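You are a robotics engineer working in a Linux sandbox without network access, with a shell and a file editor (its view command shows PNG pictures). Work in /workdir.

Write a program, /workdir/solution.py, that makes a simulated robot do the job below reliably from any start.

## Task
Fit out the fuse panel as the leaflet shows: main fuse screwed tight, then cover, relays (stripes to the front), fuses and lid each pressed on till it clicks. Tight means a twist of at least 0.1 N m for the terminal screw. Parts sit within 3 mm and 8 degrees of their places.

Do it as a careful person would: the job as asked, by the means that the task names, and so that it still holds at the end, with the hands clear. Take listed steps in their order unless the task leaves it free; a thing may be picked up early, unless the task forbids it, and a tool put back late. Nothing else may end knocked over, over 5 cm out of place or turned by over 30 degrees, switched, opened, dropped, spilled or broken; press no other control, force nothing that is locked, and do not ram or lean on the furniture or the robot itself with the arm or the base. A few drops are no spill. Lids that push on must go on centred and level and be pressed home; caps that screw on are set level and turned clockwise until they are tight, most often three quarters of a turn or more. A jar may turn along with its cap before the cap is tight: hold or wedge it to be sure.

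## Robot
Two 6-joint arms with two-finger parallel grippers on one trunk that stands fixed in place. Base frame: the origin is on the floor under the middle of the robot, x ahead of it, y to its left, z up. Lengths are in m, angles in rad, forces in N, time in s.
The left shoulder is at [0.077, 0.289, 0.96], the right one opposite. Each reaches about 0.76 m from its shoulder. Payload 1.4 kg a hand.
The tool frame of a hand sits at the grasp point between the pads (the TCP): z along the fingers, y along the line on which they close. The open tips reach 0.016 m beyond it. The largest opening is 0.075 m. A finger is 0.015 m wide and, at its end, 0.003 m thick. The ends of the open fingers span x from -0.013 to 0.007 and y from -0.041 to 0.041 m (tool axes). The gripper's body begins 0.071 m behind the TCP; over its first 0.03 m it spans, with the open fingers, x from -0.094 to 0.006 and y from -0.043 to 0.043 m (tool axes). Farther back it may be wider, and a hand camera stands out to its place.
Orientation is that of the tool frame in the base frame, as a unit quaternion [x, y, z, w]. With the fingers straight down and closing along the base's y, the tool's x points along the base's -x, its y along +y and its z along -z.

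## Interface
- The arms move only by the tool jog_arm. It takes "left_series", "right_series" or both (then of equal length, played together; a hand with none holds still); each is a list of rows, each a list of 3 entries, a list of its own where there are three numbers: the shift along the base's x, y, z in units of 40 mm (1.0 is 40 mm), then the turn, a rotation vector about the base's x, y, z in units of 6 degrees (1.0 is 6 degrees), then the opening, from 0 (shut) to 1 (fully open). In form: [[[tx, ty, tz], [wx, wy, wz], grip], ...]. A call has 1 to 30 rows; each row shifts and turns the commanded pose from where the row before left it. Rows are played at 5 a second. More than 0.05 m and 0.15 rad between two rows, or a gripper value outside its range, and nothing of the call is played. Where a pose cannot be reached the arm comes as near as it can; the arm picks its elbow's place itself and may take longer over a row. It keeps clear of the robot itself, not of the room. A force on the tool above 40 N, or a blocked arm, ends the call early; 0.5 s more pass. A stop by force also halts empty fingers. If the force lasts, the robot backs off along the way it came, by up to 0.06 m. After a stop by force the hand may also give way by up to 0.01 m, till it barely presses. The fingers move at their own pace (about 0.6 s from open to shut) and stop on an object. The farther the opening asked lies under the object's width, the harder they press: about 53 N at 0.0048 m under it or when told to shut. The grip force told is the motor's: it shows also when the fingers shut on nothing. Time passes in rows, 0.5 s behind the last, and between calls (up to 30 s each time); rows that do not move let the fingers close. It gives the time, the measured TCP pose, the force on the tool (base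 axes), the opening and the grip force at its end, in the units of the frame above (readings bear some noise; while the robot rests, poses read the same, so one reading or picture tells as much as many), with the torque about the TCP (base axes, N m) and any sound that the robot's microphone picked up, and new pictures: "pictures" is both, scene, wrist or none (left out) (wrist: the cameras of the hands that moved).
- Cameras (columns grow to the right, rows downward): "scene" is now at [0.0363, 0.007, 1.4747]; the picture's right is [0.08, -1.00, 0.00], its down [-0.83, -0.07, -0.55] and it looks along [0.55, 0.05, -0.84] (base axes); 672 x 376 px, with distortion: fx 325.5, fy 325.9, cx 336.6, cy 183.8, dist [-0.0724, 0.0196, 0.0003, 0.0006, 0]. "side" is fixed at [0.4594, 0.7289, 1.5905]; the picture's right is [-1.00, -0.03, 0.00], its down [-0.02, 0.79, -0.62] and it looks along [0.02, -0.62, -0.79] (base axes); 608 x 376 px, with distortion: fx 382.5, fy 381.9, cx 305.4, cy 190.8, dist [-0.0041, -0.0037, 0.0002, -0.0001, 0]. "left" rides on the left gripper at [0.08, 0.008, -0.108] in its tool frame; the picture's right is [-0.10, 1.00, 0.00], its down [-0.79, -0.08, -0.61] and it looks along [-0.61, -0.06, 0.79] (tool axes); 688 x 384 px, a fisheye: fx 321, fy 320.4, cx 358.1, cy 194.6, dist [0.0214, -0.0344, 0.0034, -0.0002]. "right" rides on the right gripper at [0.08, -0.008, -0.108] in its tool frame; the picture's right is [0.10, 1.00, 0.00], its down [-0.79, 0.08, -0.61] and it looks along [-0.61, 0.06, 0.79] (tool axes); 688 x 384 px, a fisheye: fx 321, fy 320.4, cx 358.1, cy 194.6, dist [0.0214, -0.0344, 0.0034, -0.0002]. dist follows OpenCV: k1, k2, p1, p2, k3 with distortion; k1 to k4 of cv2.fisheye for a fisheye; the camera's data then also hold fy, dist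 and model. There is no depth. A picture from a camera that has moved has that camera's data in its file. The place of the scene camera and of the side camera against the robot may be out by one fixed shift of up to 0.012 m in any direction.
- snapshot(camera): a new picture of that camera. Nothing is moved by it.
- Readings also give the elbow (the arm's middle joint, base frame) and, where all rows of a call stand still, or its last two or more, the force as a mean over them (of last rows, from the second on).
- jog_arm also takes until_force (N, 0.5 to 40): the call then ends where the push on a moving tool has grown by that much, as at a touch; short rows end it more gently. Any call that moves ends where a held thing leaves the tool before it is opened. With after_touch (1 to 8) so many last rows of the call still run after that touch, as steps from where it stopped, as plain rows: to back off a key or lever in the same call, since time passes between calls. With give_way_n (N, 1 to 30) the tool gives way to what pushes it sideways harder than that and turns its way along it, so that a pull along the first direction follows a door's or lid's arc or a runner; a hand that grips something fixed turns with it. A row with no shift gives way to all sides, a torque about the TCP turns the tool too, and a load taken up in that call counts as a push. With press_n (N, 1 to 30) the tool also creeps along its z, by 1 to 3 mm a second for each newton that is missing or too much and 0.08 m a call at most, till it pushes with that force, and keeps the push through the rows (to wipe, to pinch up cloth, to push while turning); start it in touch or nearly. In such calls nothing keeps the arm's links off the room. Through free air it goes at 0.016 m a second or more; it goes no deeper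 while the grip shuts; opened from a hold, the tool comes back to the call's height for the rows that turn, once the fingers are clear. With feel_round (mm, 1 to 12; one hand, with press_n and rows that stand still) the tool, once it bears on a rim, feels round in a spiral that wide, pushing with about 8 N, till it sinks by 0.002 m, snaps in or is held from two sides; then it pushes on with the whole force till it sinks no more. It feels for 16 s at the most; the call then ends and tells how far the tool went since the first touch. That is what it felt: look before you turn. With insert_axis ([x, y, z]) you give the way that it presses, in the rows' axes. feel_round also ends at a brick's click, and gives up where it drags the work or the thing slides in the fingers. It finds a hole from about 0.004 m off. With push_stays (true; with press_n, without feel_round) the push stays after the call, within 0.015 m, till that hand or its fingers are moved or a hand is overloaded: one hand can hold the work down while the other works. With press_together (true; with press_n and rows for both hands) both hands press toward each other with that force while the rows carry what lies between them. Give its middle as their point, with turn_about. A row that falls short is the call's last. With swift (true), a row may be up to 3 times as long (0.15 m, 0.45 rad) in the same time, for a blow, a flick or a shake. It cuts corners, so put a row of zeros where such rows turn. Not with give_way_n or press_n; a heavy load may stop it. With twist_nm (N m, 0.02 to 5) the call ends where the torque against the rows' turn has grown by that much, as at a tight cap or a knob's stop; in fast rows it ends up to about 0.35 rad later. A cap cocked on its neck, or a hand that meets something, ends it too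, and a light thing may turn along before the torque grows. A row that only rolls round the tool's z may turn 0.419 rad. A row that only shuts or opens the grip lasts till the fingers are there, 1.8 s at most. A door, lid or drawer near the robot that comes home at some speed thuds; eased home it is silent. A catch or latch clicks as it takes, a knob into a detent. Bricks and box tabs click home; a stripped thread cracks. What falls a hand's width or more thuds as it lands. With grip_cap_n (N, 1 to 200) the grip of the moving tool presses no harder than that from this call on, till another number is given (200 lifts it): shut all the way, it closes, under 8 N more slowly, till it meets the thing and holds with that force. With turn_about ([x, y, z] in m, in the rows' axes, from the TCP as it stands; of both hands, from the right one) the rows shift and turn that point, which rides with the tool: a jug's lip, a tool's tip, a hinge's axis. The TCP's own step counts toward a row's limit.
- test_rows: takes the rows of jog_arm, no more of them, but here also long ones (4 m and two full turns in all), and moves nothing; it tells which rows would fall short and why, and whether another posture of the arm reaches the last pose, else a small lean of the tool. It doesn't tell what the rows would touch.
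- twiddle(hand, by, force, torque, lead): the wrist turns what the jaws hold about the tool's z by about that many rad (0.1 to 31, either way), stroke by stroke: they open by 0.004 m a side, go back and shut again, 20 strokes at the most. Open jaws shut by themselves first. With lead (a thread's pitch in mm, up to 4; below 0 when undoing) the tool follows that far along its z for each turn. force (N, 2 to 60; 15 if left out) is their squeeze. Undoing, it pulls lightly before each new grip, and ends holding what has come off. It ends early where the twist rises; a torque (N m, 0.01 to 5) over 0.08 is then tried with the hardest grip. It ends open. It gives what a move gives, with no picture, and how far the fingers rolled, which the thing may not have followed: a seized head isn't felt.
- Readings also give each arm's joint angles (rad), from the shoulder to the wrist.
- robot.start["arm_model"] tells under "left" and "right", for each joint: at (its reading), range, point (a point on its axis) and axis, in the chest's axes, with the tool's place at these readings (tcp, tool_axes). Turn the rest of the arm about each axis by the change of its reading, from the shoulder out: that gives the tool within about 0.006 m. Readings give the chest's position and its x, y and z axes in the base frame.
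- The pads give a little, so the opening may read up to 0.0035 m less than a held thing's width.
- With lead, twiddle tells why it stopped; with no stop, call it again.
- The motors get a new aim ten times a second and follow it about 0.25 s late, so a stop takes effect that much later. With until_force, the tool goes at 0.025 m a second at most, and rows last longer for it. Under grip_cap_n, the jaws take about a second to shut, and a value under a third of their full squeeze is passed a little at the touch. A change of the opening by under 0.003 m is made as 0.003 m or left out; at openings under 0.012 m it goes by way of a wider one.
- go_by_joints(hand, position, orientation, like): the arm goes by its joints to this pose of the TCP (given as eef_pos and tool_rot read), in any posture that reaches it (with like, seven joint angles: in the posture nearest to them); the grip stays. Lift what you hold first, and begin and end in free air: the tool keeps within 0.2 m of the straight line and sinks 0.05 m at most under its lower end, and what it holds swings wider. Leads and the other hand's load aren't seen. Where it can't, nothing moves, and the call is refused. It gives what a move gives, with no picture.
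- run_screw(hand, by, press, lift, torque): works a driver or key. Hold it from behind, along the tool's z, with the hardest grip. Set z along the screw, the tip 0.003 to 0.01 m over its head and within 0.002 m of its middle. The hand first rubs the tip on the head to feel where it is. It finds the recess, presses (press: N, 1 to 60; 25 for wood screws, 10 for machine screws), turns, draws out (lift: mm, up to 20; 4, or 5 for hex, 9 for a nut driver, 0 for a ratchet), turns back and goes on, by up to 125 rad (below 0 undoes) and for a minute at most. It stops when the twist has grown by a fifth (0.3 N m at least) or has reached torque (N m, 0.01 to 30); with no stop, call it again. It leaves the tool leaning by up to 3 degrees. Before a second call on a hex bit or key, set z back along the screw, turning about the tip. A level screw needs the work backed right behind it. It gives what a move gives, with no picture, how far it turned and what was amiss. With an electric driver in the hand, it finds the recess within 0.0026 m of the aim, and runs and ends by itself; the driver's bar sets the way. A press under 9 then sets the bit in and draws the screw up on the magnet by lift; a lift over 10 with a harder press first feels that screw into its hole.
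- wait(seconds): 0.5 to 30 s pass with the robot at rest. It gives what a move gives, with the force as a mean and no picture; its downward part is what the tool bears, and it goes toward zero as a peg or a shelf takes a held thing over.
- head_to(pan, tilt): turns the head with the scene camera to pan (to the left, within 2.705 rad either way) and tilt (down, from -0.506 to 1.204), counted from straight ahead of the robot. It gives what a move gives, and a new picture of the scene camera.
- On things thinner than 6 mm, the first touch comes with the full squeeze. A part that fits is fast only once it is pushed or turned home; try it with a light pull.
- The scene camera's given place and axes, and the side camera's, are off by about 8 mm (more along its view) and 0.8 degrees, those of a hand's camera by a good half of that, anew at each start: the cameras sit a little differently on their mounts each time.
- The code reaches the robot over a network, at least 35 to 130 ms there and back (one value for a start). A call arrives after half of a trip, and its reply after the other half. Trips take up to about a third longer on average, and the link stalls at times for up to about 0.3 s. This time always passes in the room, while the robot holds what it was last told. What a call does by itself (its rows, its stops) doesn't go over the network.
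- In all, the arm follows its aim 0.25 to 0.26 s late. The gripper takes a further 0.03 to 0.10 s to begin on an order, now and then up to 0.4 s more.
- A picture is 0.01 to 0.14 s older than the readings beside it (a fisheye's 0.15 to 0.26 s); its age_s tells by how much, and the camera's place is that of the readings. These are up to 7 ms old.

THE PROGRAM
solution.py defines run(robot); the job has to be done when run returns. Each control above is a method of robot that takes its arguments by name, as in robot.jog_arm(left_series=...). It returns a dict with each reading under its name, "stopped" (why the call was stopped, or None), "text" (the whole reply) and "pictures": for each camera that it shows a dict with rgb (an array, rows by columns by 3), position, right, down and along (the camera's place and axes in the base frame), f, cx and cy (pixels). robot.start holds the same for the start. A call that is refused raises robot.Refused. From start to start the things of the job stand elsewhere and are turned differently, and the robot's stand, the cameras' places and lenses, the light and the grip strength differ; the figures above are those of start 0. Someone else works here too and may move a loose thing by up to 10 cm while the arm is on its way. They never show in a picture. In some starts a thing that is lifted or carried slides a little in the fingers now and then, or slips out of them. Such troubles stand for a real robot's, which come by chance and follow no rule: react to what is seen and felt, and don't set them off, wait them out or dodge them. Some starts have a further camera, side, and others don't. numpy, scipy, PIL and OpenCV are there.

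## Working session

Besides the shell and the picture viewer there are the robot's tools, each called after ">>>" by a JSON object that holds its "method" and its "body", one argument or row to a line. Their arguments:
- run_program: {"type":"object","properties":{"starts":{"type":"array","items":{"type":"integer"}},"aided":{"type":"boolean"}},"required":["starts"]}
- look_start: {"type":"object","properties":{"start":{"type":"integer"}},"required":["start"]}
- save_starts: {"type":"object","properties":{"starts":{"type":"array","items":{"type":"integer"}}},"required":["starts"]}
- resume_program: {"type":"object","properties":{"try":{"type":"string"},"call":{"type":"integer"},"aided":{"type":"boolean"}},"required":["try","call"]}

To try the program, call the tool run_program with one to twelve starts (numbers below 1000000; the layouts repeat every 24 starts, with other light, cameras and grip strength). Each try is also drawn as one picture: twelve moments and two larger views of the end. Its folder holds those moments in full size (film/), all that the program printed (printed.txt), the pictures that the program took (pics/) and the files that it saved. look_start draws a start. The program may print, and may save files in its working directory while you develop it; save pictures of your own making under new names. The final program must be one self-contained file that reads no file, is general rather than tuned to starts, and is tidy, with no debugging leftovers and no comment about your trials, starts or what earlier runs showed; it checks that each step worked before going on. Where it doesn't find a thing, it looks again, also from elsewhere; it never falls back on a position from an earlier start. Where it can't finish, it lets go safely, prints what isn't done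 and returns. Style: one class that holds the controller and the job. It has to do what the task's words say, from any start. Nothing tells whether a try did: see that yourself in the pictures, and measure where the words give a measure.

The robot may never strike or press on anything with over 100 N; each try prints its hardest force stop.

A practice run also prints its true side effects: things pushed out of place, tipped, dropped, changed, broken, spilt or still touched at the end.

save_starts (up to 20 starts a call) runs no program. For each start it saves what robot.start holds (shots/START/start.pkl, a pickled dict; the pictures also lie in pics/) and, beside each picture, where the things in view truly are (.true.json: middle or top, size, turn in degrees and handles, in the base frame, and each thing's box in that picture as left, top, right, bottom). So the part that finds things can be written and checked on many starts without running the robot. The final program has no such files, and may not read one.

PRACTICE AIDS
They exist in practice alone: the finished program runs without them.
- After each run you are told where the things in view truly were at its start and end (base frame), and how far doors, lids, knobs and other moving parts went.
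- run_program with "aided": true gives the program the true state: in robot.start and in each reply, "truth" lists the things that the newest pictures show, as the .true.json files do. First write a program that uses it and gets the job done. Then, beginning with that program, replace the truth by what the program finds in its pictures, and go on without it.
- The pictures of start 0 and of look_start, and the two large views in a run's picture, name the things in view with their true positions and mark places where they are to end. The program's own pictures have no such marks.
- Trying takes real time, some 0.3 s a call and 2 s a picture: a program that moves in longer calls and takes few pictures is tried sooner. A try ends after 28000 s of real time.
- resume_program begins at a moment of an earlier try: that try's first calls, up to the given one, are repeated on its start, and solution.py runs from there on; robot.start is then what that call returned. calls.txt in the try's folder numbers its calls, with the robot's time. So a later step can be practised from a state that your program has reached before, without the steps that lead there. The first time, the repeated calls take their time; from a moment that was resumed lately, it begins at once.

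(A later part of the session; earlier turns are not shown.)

```bash
cd /workdir && cat dev/ctl.py
```

```text
from models import *

CAMERA_MOUNT = {"right": frame((0.0800, -0.0077, -0.1070), turn((-0.534, -0.484, 1.4157))),
                "left": frame((0.0800, 0.0078, -0.1060), turn((-0.496, -0.547, 1.6020)))}
JITTER = spread(0.8, 0.17)
FUSE_RACK = (("orange", "green", "orange", "yellow"), ("yellow", "blue", "green", "red"))
RELAY_RACK = (("white", "blue"), ("white", "brown"))


class Trouble(Exception):
    pass


class Base:
    def __init__(self, robot):
        self.robot = robot
        self.now = robot.start
        self.grip = {hand: 1.0 for hand in SIDE}
        self.aim = {hand: self.reading(hand) for hand in SIDE}
        self.sag = {hand: np.zeros(6) for hand in SIDE}
        self.errors = {hand: ARM_GUESS.copy() for hand in SIDE}
        self.doubt = {hand: np.diag(ARM_DOUBT ** 2) for hand in SIDE}
        self.local = {hand: np.eye(4) for hand in SIDE}
        self.mount = dict(CAMERA_MOUNT)
        self.clicked = False
        self.learnt = set()
        self.scenes = []
        self.things = {}
        self.add("panel", panel_model(), at=flat(z=PLATE))
        for name, part in (("fuse rack", rack_model(159.3)), ("relay rack", rack_model(119.6)), ("tray", tray_model()),
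                           ("cover", cover_model()), ("lid", lid_model()), ("stand", stand_model()),
                           ("leaflet", leaflet_model())):
            self.add(name, part, at=flat(z=TABLE))
        self.add("driver", driver_model(), "stand", flat(0, 0, 6.5 * MM))
        self.add("main fuse", main_fuse_model(), "tray", flat(0, 0, 20 * MM))
        for k, x in enumerate((-22, 22)):
            self.add(f"screw {k}", screw_model(), "tray", flat(x * MM, -58 * MM, 23.5 * MM))
        for r, row in enumerate(FUSE_RACK):
            for c, colour in enumerate(row):
                self.add(f"fuse {r}{c}", fuse_model(colour), "fuse rack", flat(0.024 - 0.048 * r, 0.054 - 0.036 * c, 0.026))
        for r, row in enumerate(RELAY_RACK):
            for c, colour in enumerate(row):
                self.add(f"relay {r}{c}", relay_model(colour), "relay rack", flat(0.026 - 0.052 * r, 0.03 - 0.06 * c, 0.026, c * (2 * r - 1) * np.pi / 2))

    def note(self, *words):
        pass

    # ------------------------------------------------------------ what is where
    def add(self, name, part, on=None, at=None):
        self.things[name] = SimpleNamespace(name=name, model=part, on=on, at=at, origin=(on, at), home=None, surveyed=None,
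                                            found=name[-1].isdigit(), fast=False, lost=False, fallen=False, askew=False,
                                            slid=False, goal=None, tilt=None)

    def pose(self, name):
        if name is None or name in SIDE:
            return np.eye(4) if name is None else self.tool(name)
        return self.pose(self.things[name].on) @ self.things[name].at

    def root(self, name):
        on = self.things[name].on
        return name if on is None or on in SIDE else self.root(on)

    def attach(self, name, on, pose=None):
        thing = self.things[name]
        thing.on, thing.at = on, inverse(self.pose(on)) @ (self.pose(name) if pose is None else pose)

    def assembly(self, name, without=()):
        return joined((np.eye(4), self.things[name].model), *[(thing.at, self.assembly(thing.name, without))
                      for thing in self.things.values() if thing.on == name and thing.name not in without])

    def held(self, hand):
        return next((thing for thing in self.things.values() if thing.on == hand), None)

    def bulk(self, name):
        return [(self.pose(name) @ inner, corners) for inner, corners in self.things[name].model.bulk]

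    def obstacles(self, without=()):
        return [part for name, thing in self.things.items()
                if thing.on not in SIDE and not thing.lost and name not in without for part in self.bulk(name)]

    # ------------------------------------------------------------ the arms
    def reading(self, hand):
        return frame(self.now[f"{hand}_eef_pos"], Rotation.from_quat(self.now[f"{hand}_tool_rot"]).as_matrix())

    def opening(self, hand):
        return self.now[f"{hand}_opening"]

    def tool(self, hand):
        return self.local[hand] @ true_tool(hand, self.reading(hand), self.errors[hand])

    def as_read(self, hand, goal, rounds=3):
        """What the arm reads when its tool is truly at goal."""
        goal = read = inverse(self.local[hand]) @ goal
        for _ in range(rounds):
            read = nudged(read, gap(true_tool(hand, read, self.errors[hand]), goal))
        return read

    def play(self, hand, poses, still=0, look=False, **options):
        """Takes the hand's aim through poses (as read), one a row where a row can go that far."""
        path, pace = [self.aim[hand]], 3 if options.get("swift") else 1
        for pose in poses:
            path += straight(path[-1], pose, 0.048 * pace, 0.145 * pace)
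        steps = [gap(a, b) for a, b in zip(path, path[1:])]
        if look and steps and np.linalg.norm(steps[-1][:3]) > 6 * MM:
            # A sudden stop leaves the arm swinging, the more so the farther it reaches.
            steps[-1:] = 0.7 * steps[-1], 0.3 * steps[-1]
            still = max(still, 1 + (np.linalg.norm(path[-1][:3, 3] - arm_base(hand)) > 0.66))
        steps += [np.zeros(6)] * max(still, look)
        rows = [[(step[:3] / 0.04).tolist(), (step[3:] / (6 * DEG)).tolist(), self.grip[hand]] for step in steps]
        self.aim[hand] = path[-1]
        while rows:
            batch, rows = rows[:30], rows[30:]
            pictures = {"pictures": "wrist"} if look and not rows else {}
            self.now = self.robot.jog_arm(**{f"{hand}_series": batch}, **options, **pictures)
            self.clicked |= "snap" in self.now["text"] or "click" in self.now["text"]
            if self.now["stopped"]:
                self.aim[hand] = nudged(self.reading(hand), self.sag[hand])
                self.check_grip(hand)
                break
        return self.now["stopped"]

    def trim(self, hand, share):
        """Takes up a share of the gap that sag and friction leave between the aim and the arm."""
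        change = share * gap(self.aim[hand], self.reading(hand))
        self.aim[hand], self.sag[hand] = nudged(self.aim[hand], change), self.sag[hand] + change

    def set_opening(self, hand, opening):
        self.grip[hand] = float(opening / FULL_OPENING)
        self.play(hand, [], 1)

    def move(self, hand, goal, step=0.02, trim=0.6, **options):
        self.trim(hand, trim)
        return self.play(hand, straight(self.aim[hand], self.as_read(hand, goal), step), **options)

    def miss(self, hand, goal, point=(0, 0, 0.016)):
        return gap(self.tool(hand) @ frame(point), goal @ frame(point))

    def clearance(self, hand, tools, opening, boxes, load=None):
        points, room = hand_points(opening)
        if load is not None:
            extra = carry(load.at, box_points(load.model))
            points, room = np.vstack([points, extra]), np.r_[room, np.zeros(len(extra))]
        return min((distances(carry(tool, points), boxes) - room).min() for tool in tools)

    def travel(self, hand, goal, look=False):
        """Goes to goal over the top of whatever is in the way."""
        self.trim(hand, 0.7)
        start, end, boxes = self.aim[hand], self.as_read(hand, goal), self.obstacles()
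        best = None
        for lift in (0, 0.015, 0.03, 0.05, 0.075, 0.1, 0.13):
            height = min(start[2, 3], end[2, 3]) + lift
            up, down = (raised(pose, max(height - pose[2, 3], 0)) for pose in (start, end))
            across = swept(hand, up, down)
            truly = [true_tool(hand, pose, self.errors[hand]) for pose in across]
            tools = [pose for a, b in zip(truly, truly[1:]) for pose in straight(a, b, 0.012)] or truly
            room = self.clearance(hand, tools, max(self.opening(hand), self.grip[hand] * FULL_OPENING), boxes, self.held(hand))
            if best is None or room > best[0]:
                best = room, (straight(start, up) if height > start[2, 3] else []) + across + (straight(down, end) if height > end[2, 3] else [])
            if room > 0.02:
                break
        self.note("travel room", best[0] / MM, "lift", lift)
        if best[0] < -3 * MM or joint_margin(hand, end) < -0.15:
            raise Trouble(f"the {hand} arm has no free way to its goal")
        path = [start]
        for pose in best[1]:
            path += straight(path[-1], arm_chain(hand, within_limits(hand, pose))[0], 0.045, 0.14)
        if self.play(hand, path[1:], look=look):
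            if self.held(hand):
                self.play(hand, [], 3)
            raise Trouble(f"the {hand} arm was stopped on its way: {self.now['stopped']}")

    def park(self, hand):
        goal = leaning((0.25, -0.47 * SIDE[hand], 0.97))
        if np.linalg.norm(gap(self.tool(hand), goal)[:3]) > 0.05:
            self.travel(hand, goal)

    # ------------------------------------------------------------ seeing
    def wrist_view(self, hand):
        if hand not in (self.now.get("pictures") or ()):
            self.play(hand, [], look=True)
        view = make_view(self.now["pictures"][hand])
        view.hand, view.read, view.opening = hand, self.reading(hand), self.opening(hand)
        self.aim_view(view, self.tool(hand))
        for hull in hand_hulls(view.opening):
            shade(view, carry(self.tool(hand), hull))
        return view

    def aim_view(self, view, tool):
        view.pose = tool @ self.mount[view.hand]
        view.blockers = [hull_solid(carry(tool, hull), 0.8 * MM) for hull in hand_hulls(view.opening)]

    def find_mount(self, hand):
        """Finds where the hand's camera truly sits, from the outline of the fingers in its pictures."""
        tool, doubt, found = np.eye(4), spread(6, 0.5), 0
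        for opening in (0.075, 0.04, 0.02, 0.06, 0.03):
            self.grip[hand] = opening / FULL_OPENING
            self.play(hand, [], 2, look=True)
            view = self.wrist_view(hand)
            view.pose, view.blockers = CAMERA_MOUNT[hand], []
            shifts = [(0, 0, 0)] if found else [(0, 0, 0), *(np.vstack([np.eye(3), -np.eye(3)]) * 7 * MM)]
            fits = [fit_edges(view, finger_model(view.opening), tool, doubt, start=frame(shift) @ tool,
                              reaches=(4, 3, 2, 2) if found else (14, 10, 7, 5, 3, 2, 2)) for shift in shifts]
            fit = max(fits, key=lambda fit: fit.match)
            self.note("mount", hand, fit.match, gap(np.eye(4), fit.pose) / MM)
            if fit.match > 0.65:
                tool, doubt, found = fit.pose, np.linalg.inv(np.linalg.inv(doubt) + fit.information), found + 1
            if found == 2:
                self.mount[hand] = inverse(tool) @ CAMERA_MOUNT[hand]
                return
        raise Trouble(f"the {hand} camera does not show the fingers")

    def survey(self):
        """Finds roughly, with the scene camera, the things that stand on the table."""
        for hand in SIDE:
            self.park(hand)
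        self.now = self.robot.head_to(pan=0.0, tilt=0.95)
        view = make_view(self.now["pictures"]["scene"])
        self.scenes[1:] = [make_view(self.now["pictures"]["scene"])]
        for name in ("panel", "leaflet", "stand", "fuse rack", "relay rack", "tray", "cover", "lid"):
            thing, part = self.things[name], self.assembly(name)
            if thing.on is None and not (thing.lost or thing.fallen) and (thing.surveyed is None or name not in ("panel", "leaflet")):
                yaws = np.arange(-30, 31, 2) if name in ("panel", "leaflet") else np.arange(-90, 90, 6)
                around, span = flat(0.58, 0, thing.at[2, 3]), np.array([0.33, 0.56])
                if thing.surveyed is not None:
                    around, span, yaws = thing.at, 0.14, yaw_of(thing.at) / DEG + np.arange(-48, 49, 6)
                pose, score = search(view, part, around, span, yaws * DEG, 3 * MM)
                self.note("survey", name, pose[:2, 3], yaw_of(pose) / DEG, score)
                if thing.surveyed is None or np.linalg.norm(gap(thing.surveyed, pose)[:2]) > 0.008:
                    thing.at, thing.surveyed, thing.found = pose, pose, False
            for inner, corners in part.bulk:
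                shade(view, carry(self.pose(name) @ inner, lattice(corners)))

    def blockers(self, without):
        return [planes for name, thing in self.things.items() if name not in without and self.root(name) not in without
                and name not in ("leaflet",) for planes in solids_of(thing.model, self.pose(name), -0.5 * MM)]

    def locate(self, view, name, without=(), span=0.02, learn=True, within=np.inf):
        """Fits a thing that stands on the table to a hand's picture, and learns from it how the arm errs."""
        hand, thing, part = view.hand, self.things[name], self.assembly(name, without)
        errors, before = self.errors[hand], self.local[hand]
        self.local[hand] = np.eye(4)
        tool = true_tool(hand, view.read, errors)
        self.aim_view(view, tool)
        slopes = np.array([gap(tool, true_tool(hand, view.read, errors + 1e-6 * row)) / 1e-6 for row in np.eye(len(errors))]).T
        blockers = self.blockers([name]) + [planes for other in without for planes in solids_of(self.things[other].model, self.pose(other), -1 * MM)]

        def starts():
            yield thing.at, NARROW
            yield thing.at, WIDE
            yaws = yaw_of(thing.at) + (np.arange(-6, 7, 2) if name == "panel" else np.arange(-45, 46, 5)) * DEG
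            for sought in [self.assembly(name)] + [part] * (len(without) > 0):
                for height in (0, -0.012, 0.012) if name == "panel" else (0,):
                    yield search(view, sought, raised(thing.at, height), span, yaws, 2 * MM)[0], WIDE
            for hop in HOPS if name != "panel" else ():
                yield levelled(best[0].pose, thing.at[2, 3]) @ hop, NARROW

        best = None
        for start, reaches in starts():
            prior = thing.at if name == "panel" else start
            over = lever(tool[:3, 3], prior[:3, 3])
            doubt = over @ (slopes @ self.doubt[hand] @ slopes.T + JITTER) @ over.T
            if name != "panel":
                doubt += spread(np.array([6, 6, 0.2]), np.array([0.1, 0.1, 4]))
            fit = fit_edges(view, part, prior, doubt, blockers, start, reaches)
            if best is None or merit(fit) > merit(best[0]):
                best = fit, prior, over, doubt
            if fit.match > (0.62 if span < 0.04 else 0.75) and fit.count > 60:
                break
        fit, prior, over, doubt = best
        self.note("locate", name, fit.match, fit.count, gap(thing.at, fit.pose)[:3] / MM, gap(thing.at, fit.pose)[3:] / DEG)
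        self.shown(view, part, fit.pose, blockers)
        shift = np.linalg.norm(carry(fit.pose @ inverse(thing.at), tool[:3, 3]) - tool[:3, 3])
        self.note("   shift", shift / MM)
        enough = 0.36 if shift < 3 * MM and fit.count > 80 else 0.52 if name == "panel" and shift > 5 * MM else 0.44
        if fit.match < enough or fit.count < 30 or shift > within:
            self.local[hand] = before
            self.aim_view(view, self.tool(hand))
            return False
        gain = learn * self.doubt[hand] @ (over @ slopes).T @ np.linalg.inv(doubt)
        self.errors[hand] = errors - gain @ gap(prior, fit.pose)
        self.doubt[hand] = self.doubt[hand] - gain @ (doubt - np.linalg.inv(np.linalg.inv(doubt) + fit.information)) @ gain.T
        seen = true_tool(hand, view.read, self.errors[hand]) @ inverse(tool) @ fit.pose
        if name != "panel":
            thing.at = levelled(seen, thing.at[2, 3])
        self.local[hand] = thing.at @ inverse(seen)
        self.aim_view(view, self.tool(hand))
        return True

    def shown(self, view, part, pose, blockers=()):
        pass

    def reachable(self, hand, goal):
        return joint_margin(hand, self.as_read(hand, goal, 1))

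    def learn_arm(self, hand):
        """Looks at the panel from a few sides."""
        panel, side, learnt = self.pose("panel"), SIDE[hand], 0
        for x, y, z, heading, tilt in ((-30, 20, 140, 10, 10), (-10, 40, 90, 45, 25), (-10, 60, 70, -25, 30), (0, 20, 60, 20, 45),
                                       (-60, 0, 170, 0, 15), (-40, 80, 110, 30, 20), (-20, 0, 100, 0, 30)):
            place = carry(panel, np.array([x, -side * y, z]) * MM)
            goal = next((pose for pose in (leaning(place, side * heading * DEG, (tilt + more) * DEG) for more in range(0, 40, 5))
                         if self.reachable(hand, pose) > 0.1), None)
            if goal is None:
                continue
            self.travel(hand, goal, look=True)
            learnt += self.locate(self.wrist_view(hand), "panel", self.loose_on("panel"), 0.05 if learnt < 2 else 0.02)
            if learnt == 4:
                self.learnt.add(hand)
                self.things["panel"].found = True
                return
        raise Trouble(f"the {hand} camera does not find the panel")
```

```bash
cd /workdir && sed -n 1,430p dev/job.py
```

```text
from ctl import *

CORNER = np.array([6, 0, 17.3]) * MM


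def sizes(sides, play=0.7, stray=1.2, **millimetres):
    return SimpleNamespace(sides=sides, play=play * MM, stray=stray * MM, **{key: value * MM for key, value in millimetres.items()})


# For each kind of part: from how many sides it can be taken, its width there, its top and foot, how deep the fingers
# take it, the heights over its seat at which it first hovers and at which it sticks if amiss, its play in the seat,
# and how far it may stray along the fingers unseen.
KINDS = {
    "main": sizes(2, width=18.6, top=10.5, foot=-3.8, depth=9, hover=25, entry=2.7),
    "screw": sizes(24, width=11.0, top=4.5, foot=-11.5, depth=7.4, hover=25, entry=6, play=1.1, stray=3.2),
    "driver": sizes(4, width=33.8, top=95, foot=0, depth=35, hover=50, entry=33.5),
    "cover": sizes(2, width=28.8, top=29.3, foot=0, depth=15, hover=38, entry=17),
    "relay": sizes(4, width=27.5, top=26, foot=-11, depth=14, hover=32, entry=11),
    "fuse": sizes(2, width=8.7, top=21.8, foot=-12.5, depth=13, hover=32, entry=12.5),
    "lid": sizes(2, width=69.4, top=63.9, foot=0, depth=13, hover=48, entry=8.4),
}

# The places on the panel, as the leaflet shows them.
POSTS = [flat(x * MM, -113 * MM, 15.3 * MM) for x in (25.4, -25.4)]
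RELAY_PLACES = [("blue", 24, -24), ("white", 24, -70), ("white", -24, -24), ("brown", -24, -70)]
FUSE_PLACES = [("green", 24, 112), ("yellow", 24, 81), ("red", 24, 50), ("orange", 24, 19),
               ("blue", -24, 112), ("orange", -24, 81), ("yellow", -24, 50), ("green", -24, 19)]
SLIDES = [(0, 5, 0), (0, -5, 0), (5, 0, 0), (-5, 0, 0), (0, 0, 10), (0, 0, -10), (0, 0, 20), (0, 0, -20)]
TILTS = (*range(0, 51, 5), 53, 55, *range(57, 64))
THREAD, HEAD, STROKE, TIGHT = 5.7 * MM, 4.5 * MM, 98 * DEG, 0.27


def kind(name):
    return KINDS[name.split()[0]]


def both_ways(x, y, z):
    return [flat(x * MM, y * MM, z * MM, yaw) for yaw in (0, np.pi)]


def colour_of(part):
    return part.spots[0][0]


def colours_in(view, pose, corners):
    return sample(view.rgb, project(view, carry(pose, lattice(corners, 5)))[None])[0]


def fallen_kind(name):
    return FALLEN.get(name.split()[0])


def tilts_in(tools, up):
    """How far tools lean toward their heading, and how far their closing lines slope, where up is the upward direction."""
    x, y, z = (up @ tools[:, :3, :3]).T
    return np.arctan2(-x, -z), np.abs(np.arcsin(np.clip(y, -1, 1)))


@cache
def all_round(word):
    """Grasps from all round a kind of part: their poses, its width there, and how far the tips stop short of its far side."""
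    body, rows = FALLEN[word][0], []
    for side in CUBE_TURNS:
        width = np.abs(side[:3, 1]) @ (body[1] - body[0])
        if width < 50 * MM and abs(side[2, 1 if word != "main" else 1]) * (word != "cover") + abs(side[0, 1]) * (word == "main") == 0:
            for pitch, past in itertools.product(np.arange(-45, 45, 5) * DEG, np.array([11, 7, 3, -1.5]) * MM):
                if past < (body[1] - body[0]).min() / 2:
                    rows.append((frame(body.mean(0)) @ side @ frame(rotation=turn((0, pitch, 0))) @ flat(z=past - 16 * MM), width, past))
    return [np.array(column) for column in zip(*rows)]


def pinch(floor, ahead, heading, tilt):
    """The tool pose at which the fingers' lowest corner is at the height floor and so far ahead of the z axis."""
    tool = leaning((0, 0, 0), 0, tilt)
    return flat(yaw=heading) @ frame(np.array([ahead, 0, floor]) - carry(tool, CORNER)) @ tool


def grasp_of(name, heading, tilt, depth):
    size = kind(name)
    if name == "driver":
        return leaning((0, 0, 73 * MM), heading, tilt)
    ahead = depth / 2 * np.tan(tilt) - 6 * MM / np.cos(tilt)
    if size is KINDS["screw"]:
        ahead = -3.5 * MM / np.tan(2 * max(tilt, 20 * DEG))
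    return pinch(size.top - depth, ahead, heading, tilt)


def viewpoint(hand, point, height, heading, tilt, slant):
    """The tool pose, so high over the table, from which the camera sees point at slant to the fingers."""
    tool = leaning((0, 0, TABLE + height), 0, tilt)
    eye = carry(tool, CAMERA_MOUNT[hand][:3, 3])
    return flat(*point[:2], 0, heading) @ flat(-eye[0] - (eye[2] - point[2]) * np.tan(tilt + slant)) @ tool


def tilt_of(tool):
    return np.arccos(np.clip(-tool[2, 2], -1, 1))


def heading_of(tool):
    return np.arctan2(-tool[0, 1], tool[1, 1])


def cramp(margin):
    return 3 * max(0.45 - margin, 0) + 6 * max(0.2 - margin, 0)


def eased(start, end, count):
    share = np.arange(1, count + 1) / count
    return start + (end - start) * (share / 2 + (1 - np.cos(np.pi * share)) / 4)


class Job(Base):
    # ------------------------------------------------------------ finding the parts
    def fit_part(self, view, name, doubt, reaches=NARROW, start=None, prior=None):
        prior = self.pose(name) if prior is None else prior
        blockers = [planes for other, thing in self.things.items() if other not in (name, "leaflet")
                    for planes in solids_of(thing.model, self.pose(other), 0.3 * MM)]
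        fit = fit_edges(view, self.things[name].model, prior, doubt, blockers, start, reaches)
        self.note("fit", name, fit.match, fit.count, gap(np.eye(4), inverse(prior) @ fit.pose) / ([MM] * 3 + [DEG] * 3))
        self.shown(view, self.things[name].model, fit.pose, blockers)
        return fit

    def loose_on(self, root):
        return [name for name, thing in self.things.items() if thing.on == root and not thing.found]

    def use(self, hand):
        """Takes the other hand out of the way, and gets to know this one."""
        self.park("left" if hand == "right" else "right")
        if hand not in self.learnt:
            self.learn_arm(hand)

    def look_round(self, point, height=0.125, swing=20):
        """Pictures of a point from a few sides, by the nearer hand's camera."""
        hand = min(SIDE, key=lambda hand: np.linalg.norm(point - arm_base(hand)))
        self.use(hand)
        away, self.grip[hand] = point - arm_base(hand), 1.0
        for side, rise in ((0, 0), (1, 0.03), (-1, -0.005)):
            poses = (viewpoint(hand, point, height + rise, np.arctan2(away[1], away[0]) + side * swing * DEG, tilt * DEG, slant * DEG)
                     for slant in range(19, 45, 3) for tilt in (10, 15, 20, 25, 30))
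            for pose in itertools.islice((pose for pose in poses if self.reachable(hand, pose) > 0.15), 1):
                self.travel(hand, pose, look=True)
                yield self.wrist_view(hand)

    def overlook(self, root):
        """Finds a thing that stands on the table, and what it carries."""
        points = box_points(self.things[root].model)
        for view in self.look_round(carry(self.pose(root), (points.min(0) + points.max(0)) / 2)):
            if self.locate(view, root, self.loose_on(root), span=0.05):
                for name in self.loose_on(root):
                    self.fit_loose(view, name)
                if root.endswith("rack"):
                    self.read_rack(view, root)
                for name, thing in self.things.items():
                    if name[:-2] == "relay " and self.root(name) == root:
                        self.read_stripe(view, thing)
                self.things[root].found = True
                return
        raise Trouble(f"the {root} is not where it was seen")

    def read_rack(self, view, rack):
        """Tells the parts in a rack apart by their colours."""
        parts = [thing for thing in self.things.values() if thing.on == rack]
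        models = [thing.model for thing in parts]
        tops = [colours_in(view, self.pose(thing.name), box(18, 5, (kind(thing.name).top / MM,) * 2)) for thing in parts]
        fits = np.array([[likeness(view, colour_of(part), top).mean() for part in models] for top in tops]).reshape(len(parts), len(parts))
        self.note("colours", np.diag(fits))
        for row, column in zip(*linear_sum_assignment(fits + 0.2 * np.eye(len(parts)), maximize=True)):
            parts[row].model = models[column]

    def read_stripe(self, view, relay):
        """Finds on which side a relay has its stripe."""
        light = [colours_in(view, self.pose(relay.name) @ flat(yaw=side * np.pi / 2), box((-10.5, -8.7), 12, (26, 26))).mean() for side in range(4)]
        self.note("stripe", relay.name, np.array(light))
        relay.at = relay.at @ flat(yaw=np.argmin(np.multiply(light, (0.7, 1, 1, 1))) * np.pi / 2)

    def fit_lying(self, view, name, starts, doubt):
        """The best fit of a part that lies loose, from the starts and from hops off the best one so far."""
        def fit_from(start):
            return self.fit_part(view, name, spread(*doubt, start[:3, :3]), prior=start)

        best = max(map(fit_from, starts), key=merit)
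        for hop in HOPS:
            if best.match < 0.65:
                best = max(best, fit_from(best.pose @ hop), key=merit)
        return best

    def fit_loose(self, view, name):
        """Finds how the driver stands in its hole, or how a part lies on another thing."""
        thing, pose = self.things[name], self.pose(name)
        if name == "driver":
            over = lever(carry(pose, (0, 0, 0.02)), pose[:3, 3])
            doubt = over @ spread(np.array([1.5, 1.5, 1]), np.array([1.5, 1.5, 30])) @ over.T
            fit = max((self.fit_part(view, name, doubt, prior=pose @ flat(yaw=yaw * DEG)) for yaw in range(-60, 91, 30)), key=lambda fit: fit.match)
        else:
            seen = search(view, thing.model, pose, 0.025, yaw_of(pose) + np.arange(-16, 17, 8) * DEG, MM)[0]
            doubt = ([3, 3, 2], [2, 5, 6]) if thing.askew else ([3, 3, 0.7], [0.5, 2, 6])
            fit = self.fit_lying(view, name, [pose, seen], np.array(doubt))
        if fit.match > 0.35:
            self.attach(name, thing.on, fit.pose)
            thing.askew |= thing.on == "tray" and np.hypot(*thing.at[:2, 3]) > 6 * MM

    def find_upright(self, view, name):
        """Looks near a thing's last place for it, standing on the table or on another thing."""
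        thing, table = self.things[name], TABLE - kind(name).foot
        boxes, points = self.obstacles([name]), box_points(thing.model)
        starts = [search(view, thing.model, levelled(thing.at, table + level), 0.12, np.arange(-90, 90, 6) * DEG, 2 * MM)[0]
                  for level in np.arange(0, 0.065, 0.006)]
        starts = [start for start in starts if abs(distances(carry(start, points), boxes).min()) < 5 * MM]
        fit = starts and self.fit_lying(view, name, starts, np.array([[4, 4, 2], [3, 3, 8]]))
        if not fit or fit.match < 0.5:
            return False
        thing.at, thing.found, thing.askew = levelled(fit.pose, table), False, fit.pose[2, 3] > table + 6 * MM
        if thing.askew:
            under = min(self.things.keys() - {name}, key=lambda other: distances(carry(fit.pose, points), self.bulk(other)).min())
            self.attach(name, self.root(under), fit.pose)
        return True

    def find_at_home(self, view, name):
        """Looks whether a part has fallen back into its hole. Of a screw, only the next grasp tells."""
        thing = self.things[name]
        holder, seat = thing.home
        if not (holder and self.locate(view, holder, span=0.05)):
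            return False
        if len(thing.model.marks) and self.fit_part(view, name, spread(1.5, 2), prior=self.pose(holder) @ seat).match < 0.5:
            return False
        thing.on, thing.at = thing.home
        return True

    def find_again(self, name):
        """Looks from a few sides for a thing that has slipped out of the fingers."""
        find = self.find_upright if name in ("main fuse", "cover", "lid") else self.find_at_home
        if not any(find(view, name) for view in self.look_round(np.r_[self.pose(name)[:2, 3], TABLE + 0.02], 0.16)):
            raise Trouble(f"the {name} is lost")
        self.things[name].lost = False

    def sight(self, hand, name, learn=True, span=0.02):
        """Makes sure of where a thing is, from close by. A picture that surprises is taken again: the arm may have shaken."""
        root = self.root(name)
        loose = self.loose_on(root)
        for within in (4.5 * MM, np.inf, np.inf):
            if within > 1:
                self.play(hand, [], 2, look=True)
            view = self.wrist_view(hand)
            if len(visible_marks(view, self.assembly(root, loose), self.pose(root), self.blockers([root]))) < 55:
                self.note("out of sight", root)
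                return view
            if self.locate(view, root, loose, span, learn, within):
                if name in loose and name != "driver":
                    self.fit_loose(view, name)
                return view
        self.things[root].found = False
        raise Trouble(f"the {root} does not show where it should")

    def check_grip(self, hand):
        thing = self.held(hand)
        if thing and self.opening(hand) < kind(thing.name).width - 5 * MM:
            self.attach(thing.name, None)
            thing.lost = True
            self.set_opening(hand, min(kind(thing.name).width + 7 * MM, FULL_OPENING))
            raise Trouble(f"the {thing.name} has left the fingers")

    def check_hold(self, hand):
        """Finds from the hand's picture how the held thing now sits in the fingers."""
        self.check_grip(hand)
        thing, tool = self.held(hand), self.tool(hand)
        if not len(thing.model.marks):
            return
        view, pose, axes = self.wrist_view(hand), self.pose(thing.name), turn((0, 0, heading_of(tool)))
        pads = frame(carry(tool, (0, 0, 0.008)), axes)
        over = lever(pads[:3, 3], pose[:3, 3])

        def fit_within(shift, angle, reaches, ahead=0, up=0, pivot=0):
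            start = pads @ frame((ahead * MM, 0, up * MM), turn((0, pivot * DEG, 0))) @ inverse(pads) @ pose
            return self.fit_part(view, thing.name, over @ spread(np.array(shift), np.array(angle), axes) @ over.T, reaches, start)

        def fit_freely(shift, angle, enough, starts):
            fits = [fit_within(shift, angle, WIDE + (2, 2))]
            if fits[0].match < enough:
                fits += [fit_within(shift, angle, WIDE + (2, 2), *start) for start in starts]
            return max(fits, key=lambda fit: merit(fit) * (1.1 if fit is fits[0] else 1))

        if thing.name == "driver":
            fit = fit_freely((8, 1, 8), (1, 10, 1), 0.7, SLIDES + [(ahead, up, 0) for ahead in (-4, 4) for up in (12, -12, -19, -26)])
        else:
            # The camera looks along the pads: of a small thing it can tell only how far up or down it has slid.
            large = thing.name == "lid"
            fit = fit_within((0.3, 0.4, 0.8), (1.5, 2.5, 1.5) if large else (0.2, 0.2, 0.2), NARROW)
            slid = (fit_freely((2.5, 0.8, 3), (3, 6, 3), 0.55 * (fit.match < 0.55), SLIDES) if large else
                    fit_freely((0.4, 0.5, 3), (0.2, 0.2, 0.2), 0.55 * (fit.match < 0.55), SLIDES[:2]))
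            if merit(slid) > 1.55 * merit(fit) and np.linalg.norm(gap(fit.pose, slid.pose)[:3]) > 1.5 * MM:
                self.note("SLID", gap(fit.pose, slid.pose)[:3] / MM, gap(fit.pose, slid.pose)[3:] / DEG)
                fit, thing.slid = slid, True
        if fit.match > (0.5 if thing.name == "driver" else 0.4):
            self.attach(thing.name, hand, fit.pose)

    # ------------------------------------------------------------ choosing a grasp
    def grasps(self, name, pose, tilts=TILTS, skews=(0,), backs=(0,)):
        """The grasps of a thing at pose that an arm can reach, the best first. Taken askew, the main fuse is held
        from corner to corner, while the cover turns as the fingers shut. A grasp may also lie nearer to the thing's end."""
        size, options = kind(name), []
        for hand, side, tilt, skew, back in itertools.product(SIDE, range(size.sides), np.array(tilts) * DEG, np.array(skews) * DEG, backs):
            spot = flat(yaw=side * 2 * np.pi / size.sides) @ flat(-back)
            depth = 9 * MM if skew else size.depth
            grasp, hold = (spot @ grasp_of(name, share * skew, tilt, depth) for share in (1, 0.25))
            across = (size.width + (depth * np.tan(tilt) + 12 * MM * np.cos(tilt)) * abs(np.sin(skew))) / np.cos(skew)
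            least = size.width
            if skew and name == "main fuse":
                grasp = hold = spot @ pinch(size.top - depth, MM, skew, tilt)
                across = least = size.width * np.cos(skew) + 27.8 * MM * abs(np.sin(skew))
            if joint_margin(hand, pose @ grasp) > -0.3 and across < 70 * MM:
                margin = min(self.reachable(hand, raised(pose @ grasp, lift)) for lift in (0, 0.04))
                if margin > 0.04:
                    options.append(SimpleNamespace(
                        hand=hand, grasp=grasp, hold=hold, tilt=tilt, skew=skew, margin=margin, widths=(least - 5 * MM, across + 2.5 * MM),
                        opening=min(across + 11 * MM, FULL_OPENING), cost=cramp(margin) + abs(tilt - 15 * DEG) + 2.5 * abs(skew) + 10 * back))
        return sorted(options, key=lambda option: option.cost)

    def roomy(self, option, tool, boxes):
        return self.clearance(option.hand, [tool], option.opening, boxes) > 0.3 * MM

    def plan(self, name, pose, seats, grasps=None):
        """The best grasp with which a hand can take the thing from pose to one of the seats, or None."""
        best, boxes = None, self.obstacles([name])
        for option in self.grasps(name, pose) if grasps is None else grasps:
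            if best and option.cost > best.cost:
                break
            if self.roomy(option, pose @ option.grasp, boxes):
                eye, top = carry(pose @ option.grasp, CAMERA_MOUNT[option.hand][:3, 3]), carry(pose, (0, 0, kind(name).top))
                blind = distances(np.linspace(eye, top, 16)[:12] + (0, 0, 0.02), boxes).min() < 8 * MM
                for seat in seats:
                    if joint_margin(option.hand, seat @ option.hold) > -0.3:
                        margin = min(self.reachable(option.hand, raised(seat @ option.hold, lift)) for lift in (0, 0.04))
                        cost = option.cost + cramp(margin) + 0.6 * blind
                        if margin > 0.04 and (best is None or cost < best.cost) and self.roomy(option, seat @ option.hold, boxes):
                            best = SimpleNamespace(**{**vars(option), "cost": cost}, seat=seat)
        return best

    def stopovers(self, name):
        """On what the thing could be set down to be taken anew, and a list of poses for each place there."""
        if name == "main fuse":
            return "panel", [[self.pose("panel") @ flat(0, y * MM, -kind(name).foot, yaw * DEG) for yaw in range(0, 360, 15)]
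                             for y in (-47, 0, 35)]
        return None, self.free_spots(name) if name.split()[0] in ("cover", "relay", "lid") else []

    def free_spots(self, name):
        panel = self.pose("panel")
        spots = np.array([(panel[0, 3] + x, panel[1, 3] + y, TABLE) for x in np.arange(-0.16, 0.15, 0.02) for y in np.arange(-0.5, 0.51, 0.02)])
        columns = [(pose, corners + [[0, 0, -1], [0, 0, 1]]) for pose, corners in self.obstacles([name, "leaflet"])]
        room = distances(spots + (0, 0, 0.2), columns) - np.linalg.norm(box_points(self.things[name].model)[:, :2], axis=1).max()
        base = min((arm_base(hand) for hand in SIDE), key=lambda base: np.linalg.norm(base - self.pose(name)[:3, 3]))
        away = (spots - base)[:, :2]
        cost = np.linalg.norm(spots - self.pose(name)[:3, 3], axis=1) + 2 * np.abs(np.hypot(*away.T) - 0.5) - 3 * np.minimum(room, 0.04)
        yaws = [(side + swing) * DEG for side in range(0, 360, 360 // min(kind(name).sides, 4)) for swing in (-25, 0, 25)]
        return [[flat(*spots[k, :2], TABLE - kind(name).foot, np.arctan2(*away[k, ::-1]) + yaw) for yaw in yaws]
                for k in np.argsort(cost) if room[k] > 0.012][:60:3]

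    def plan_stopover(self, name, seats):
        """A plan that sets the thing down, nearer or turned, so that it can go on from there to a seat."""
        pose, boxes, plans = self.pose(name), self.obstacles([name]), []
        rough = {"cover": (range(-50, 51, 10), (0, 11 * MM, 22 * MM)), "main fuse": ((0, 45, -45, 56, -56, 67, -67), (0,))}
        grasps = self.grasps(name, pose, TILTS[4:], *rough[name]) if name in rough else self.grasps(name, pose)
        grasps = list(itertools.islice((option for option in grasps if self.roomy(option, pose @ option.grasp, boxes)), 8))
        holder, places = self.stopovers(name)
        for poses in places:
            for stopover in poses:
                first = self.plan(name, pose, [stopover], grasps)
                second = first and self.plan(name, stopover, seats)
                if second:
                    plans.append((first.cost + second.cost, SimpleNamespace(**vars(first), holder=holder)))
            if len(plans) > 8:
                break
        return min(plans, key=lambda plan: plan[0])[1] if plans else None

    # ------------------------------------------------------------ taking, setting down and pressing
    def pick(self, name, plan):
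        hand, size = plan.hand, kind(name)
        self.note("pick", name, hand, "tilt", plan.tilt / DEG, "heading", heading_of(self.pose(name) @ plan.grasp) / DEG, "margin", plan.margin)
        self.use(hand)
        self.grip[hand] = plan.opening / FULL_OPENING
        expected = self.pose(name)
        tool = expected @ plan.grasp
        self.travel(hand, tool @ flat(z=-0.075) if name == "driver" else raised(tool, size.depth + 0.022), look=True)
        self.sight(hand, name, span=0.02 if self.root(name) == "panel" else 0.11)
        change = gap(expected, self.pose(name))
        if np.linalg.norm(change[:3]) > 0.012 or abs(change[5]) > 8 * DEG or self.reachable(hand, self.pose(name) @ plan.grasp) < 0.02:
            self.note("MOVED", name, change[:3] / MM, change[5] / DEG)
            return
        self.move(hand, raised(self.pose(name) @ plan.grasp, min(size.depth + 3 * MM, 0.018)), look=True)
        self.sight(hand, name)
        self.trim(hand, 0.6)
        self.play(hand, [self.as_read(hand, raised(self.pose(name) @ plan.grasp, height))
                         for height in np.linspace(min(size.depth, 0.015), -0.5 * MM, 4)], look=size is KINDS["screw"])
        if size is KINDS["screw"]:
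            self.centre_on(hand, name, plan.grasp)
        if np.linalg.norm(gap(self.pose(name) @ plan.grasp, self.tool(hand))[:3]) > 4 * MM:
            raise Trouble(f"the fingers did not get round the {name}")
        self.grip[hand] = 0.0
        if plan.skew:
            self.play(hand, [], 6, grip_cap_n=5)
            self.force(hand, "gently")
        self.play(hand, [], 1, grip_cap_n=200)
        self.force(hand, "shut")
        if not plan.widths[0] < self.opening(hand) < plan.widths[1]:
            self.set_opening(hand, plan.opening)
            raise Trouble(f"the fingers did not shut on the {name}")
        # The pads centre and square the thing; along them it stays as it was met.
        off = gap(np.eye(4), inverse(self.pose(name) @ plan.grasp) @ self.tool(hand))
        self.note("hold", name, off[:3] / MM, off[3:] / DEG)
        thing, at = self.things[name], inverse(plan.hold @ nudged(np.eye(4), off * (1, 0, 1, 0, 1, 0)))
        # The driver's handle is a little oblong: the opening tells which way round it is held.
        spin = flat(yaw=np.pi / 2 * (name == "driver" and (self.opening(hand) > 32 * MM) != (abs(at[1, 0]) > 0.7)))
        thing.home, thing.on, thing.at = (thing.on, thing.at @ spin), hand, at @ spin
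        thing.tilt, thing.slid = plan.tilt, False
        self.move(hand, raised(self.tool(hand), size.entry + 6 * MM), 8 * MM, trim=1)
        self.check_grip(hand)

    def centre_on(self, hand, name, grasp):
        """Brings the open fingers, as the camera shows them, evenly round a thing that one of them alone would tip.
        Each correction comes down from above: so the joints' friction always acts alike, and the tips drag nothing."""
        for count in range(4):
            self.locate(self.wrist_view(hand), self.root(name), self.loose_on(self.root(name)), learn=False, within=4 * MM)
            off = gap(self.tool(hand), self.pose(name) @ grasp)[:3]
            self.note("centre", off @ turn((0, 0, heading_of(self.tool(hand)))) / MM)
            if count == 3 or (np.abs(off @ turn((0, 0, heading_of(self.tool(hand))))) < np.array([1.3, 0.8, 1.0]) * MM).all():
                return
            aim = frame(0.85 * off) @ self.aim[hand]
            self.play(hand, [raised(aim, height * MM) for height in (9, 9, 6, 3, 0)], look=True)

    def holding(self, hand, pose, force=0.0):
        """The aim that puts the held thing at pose and pushes it down with force."""
```

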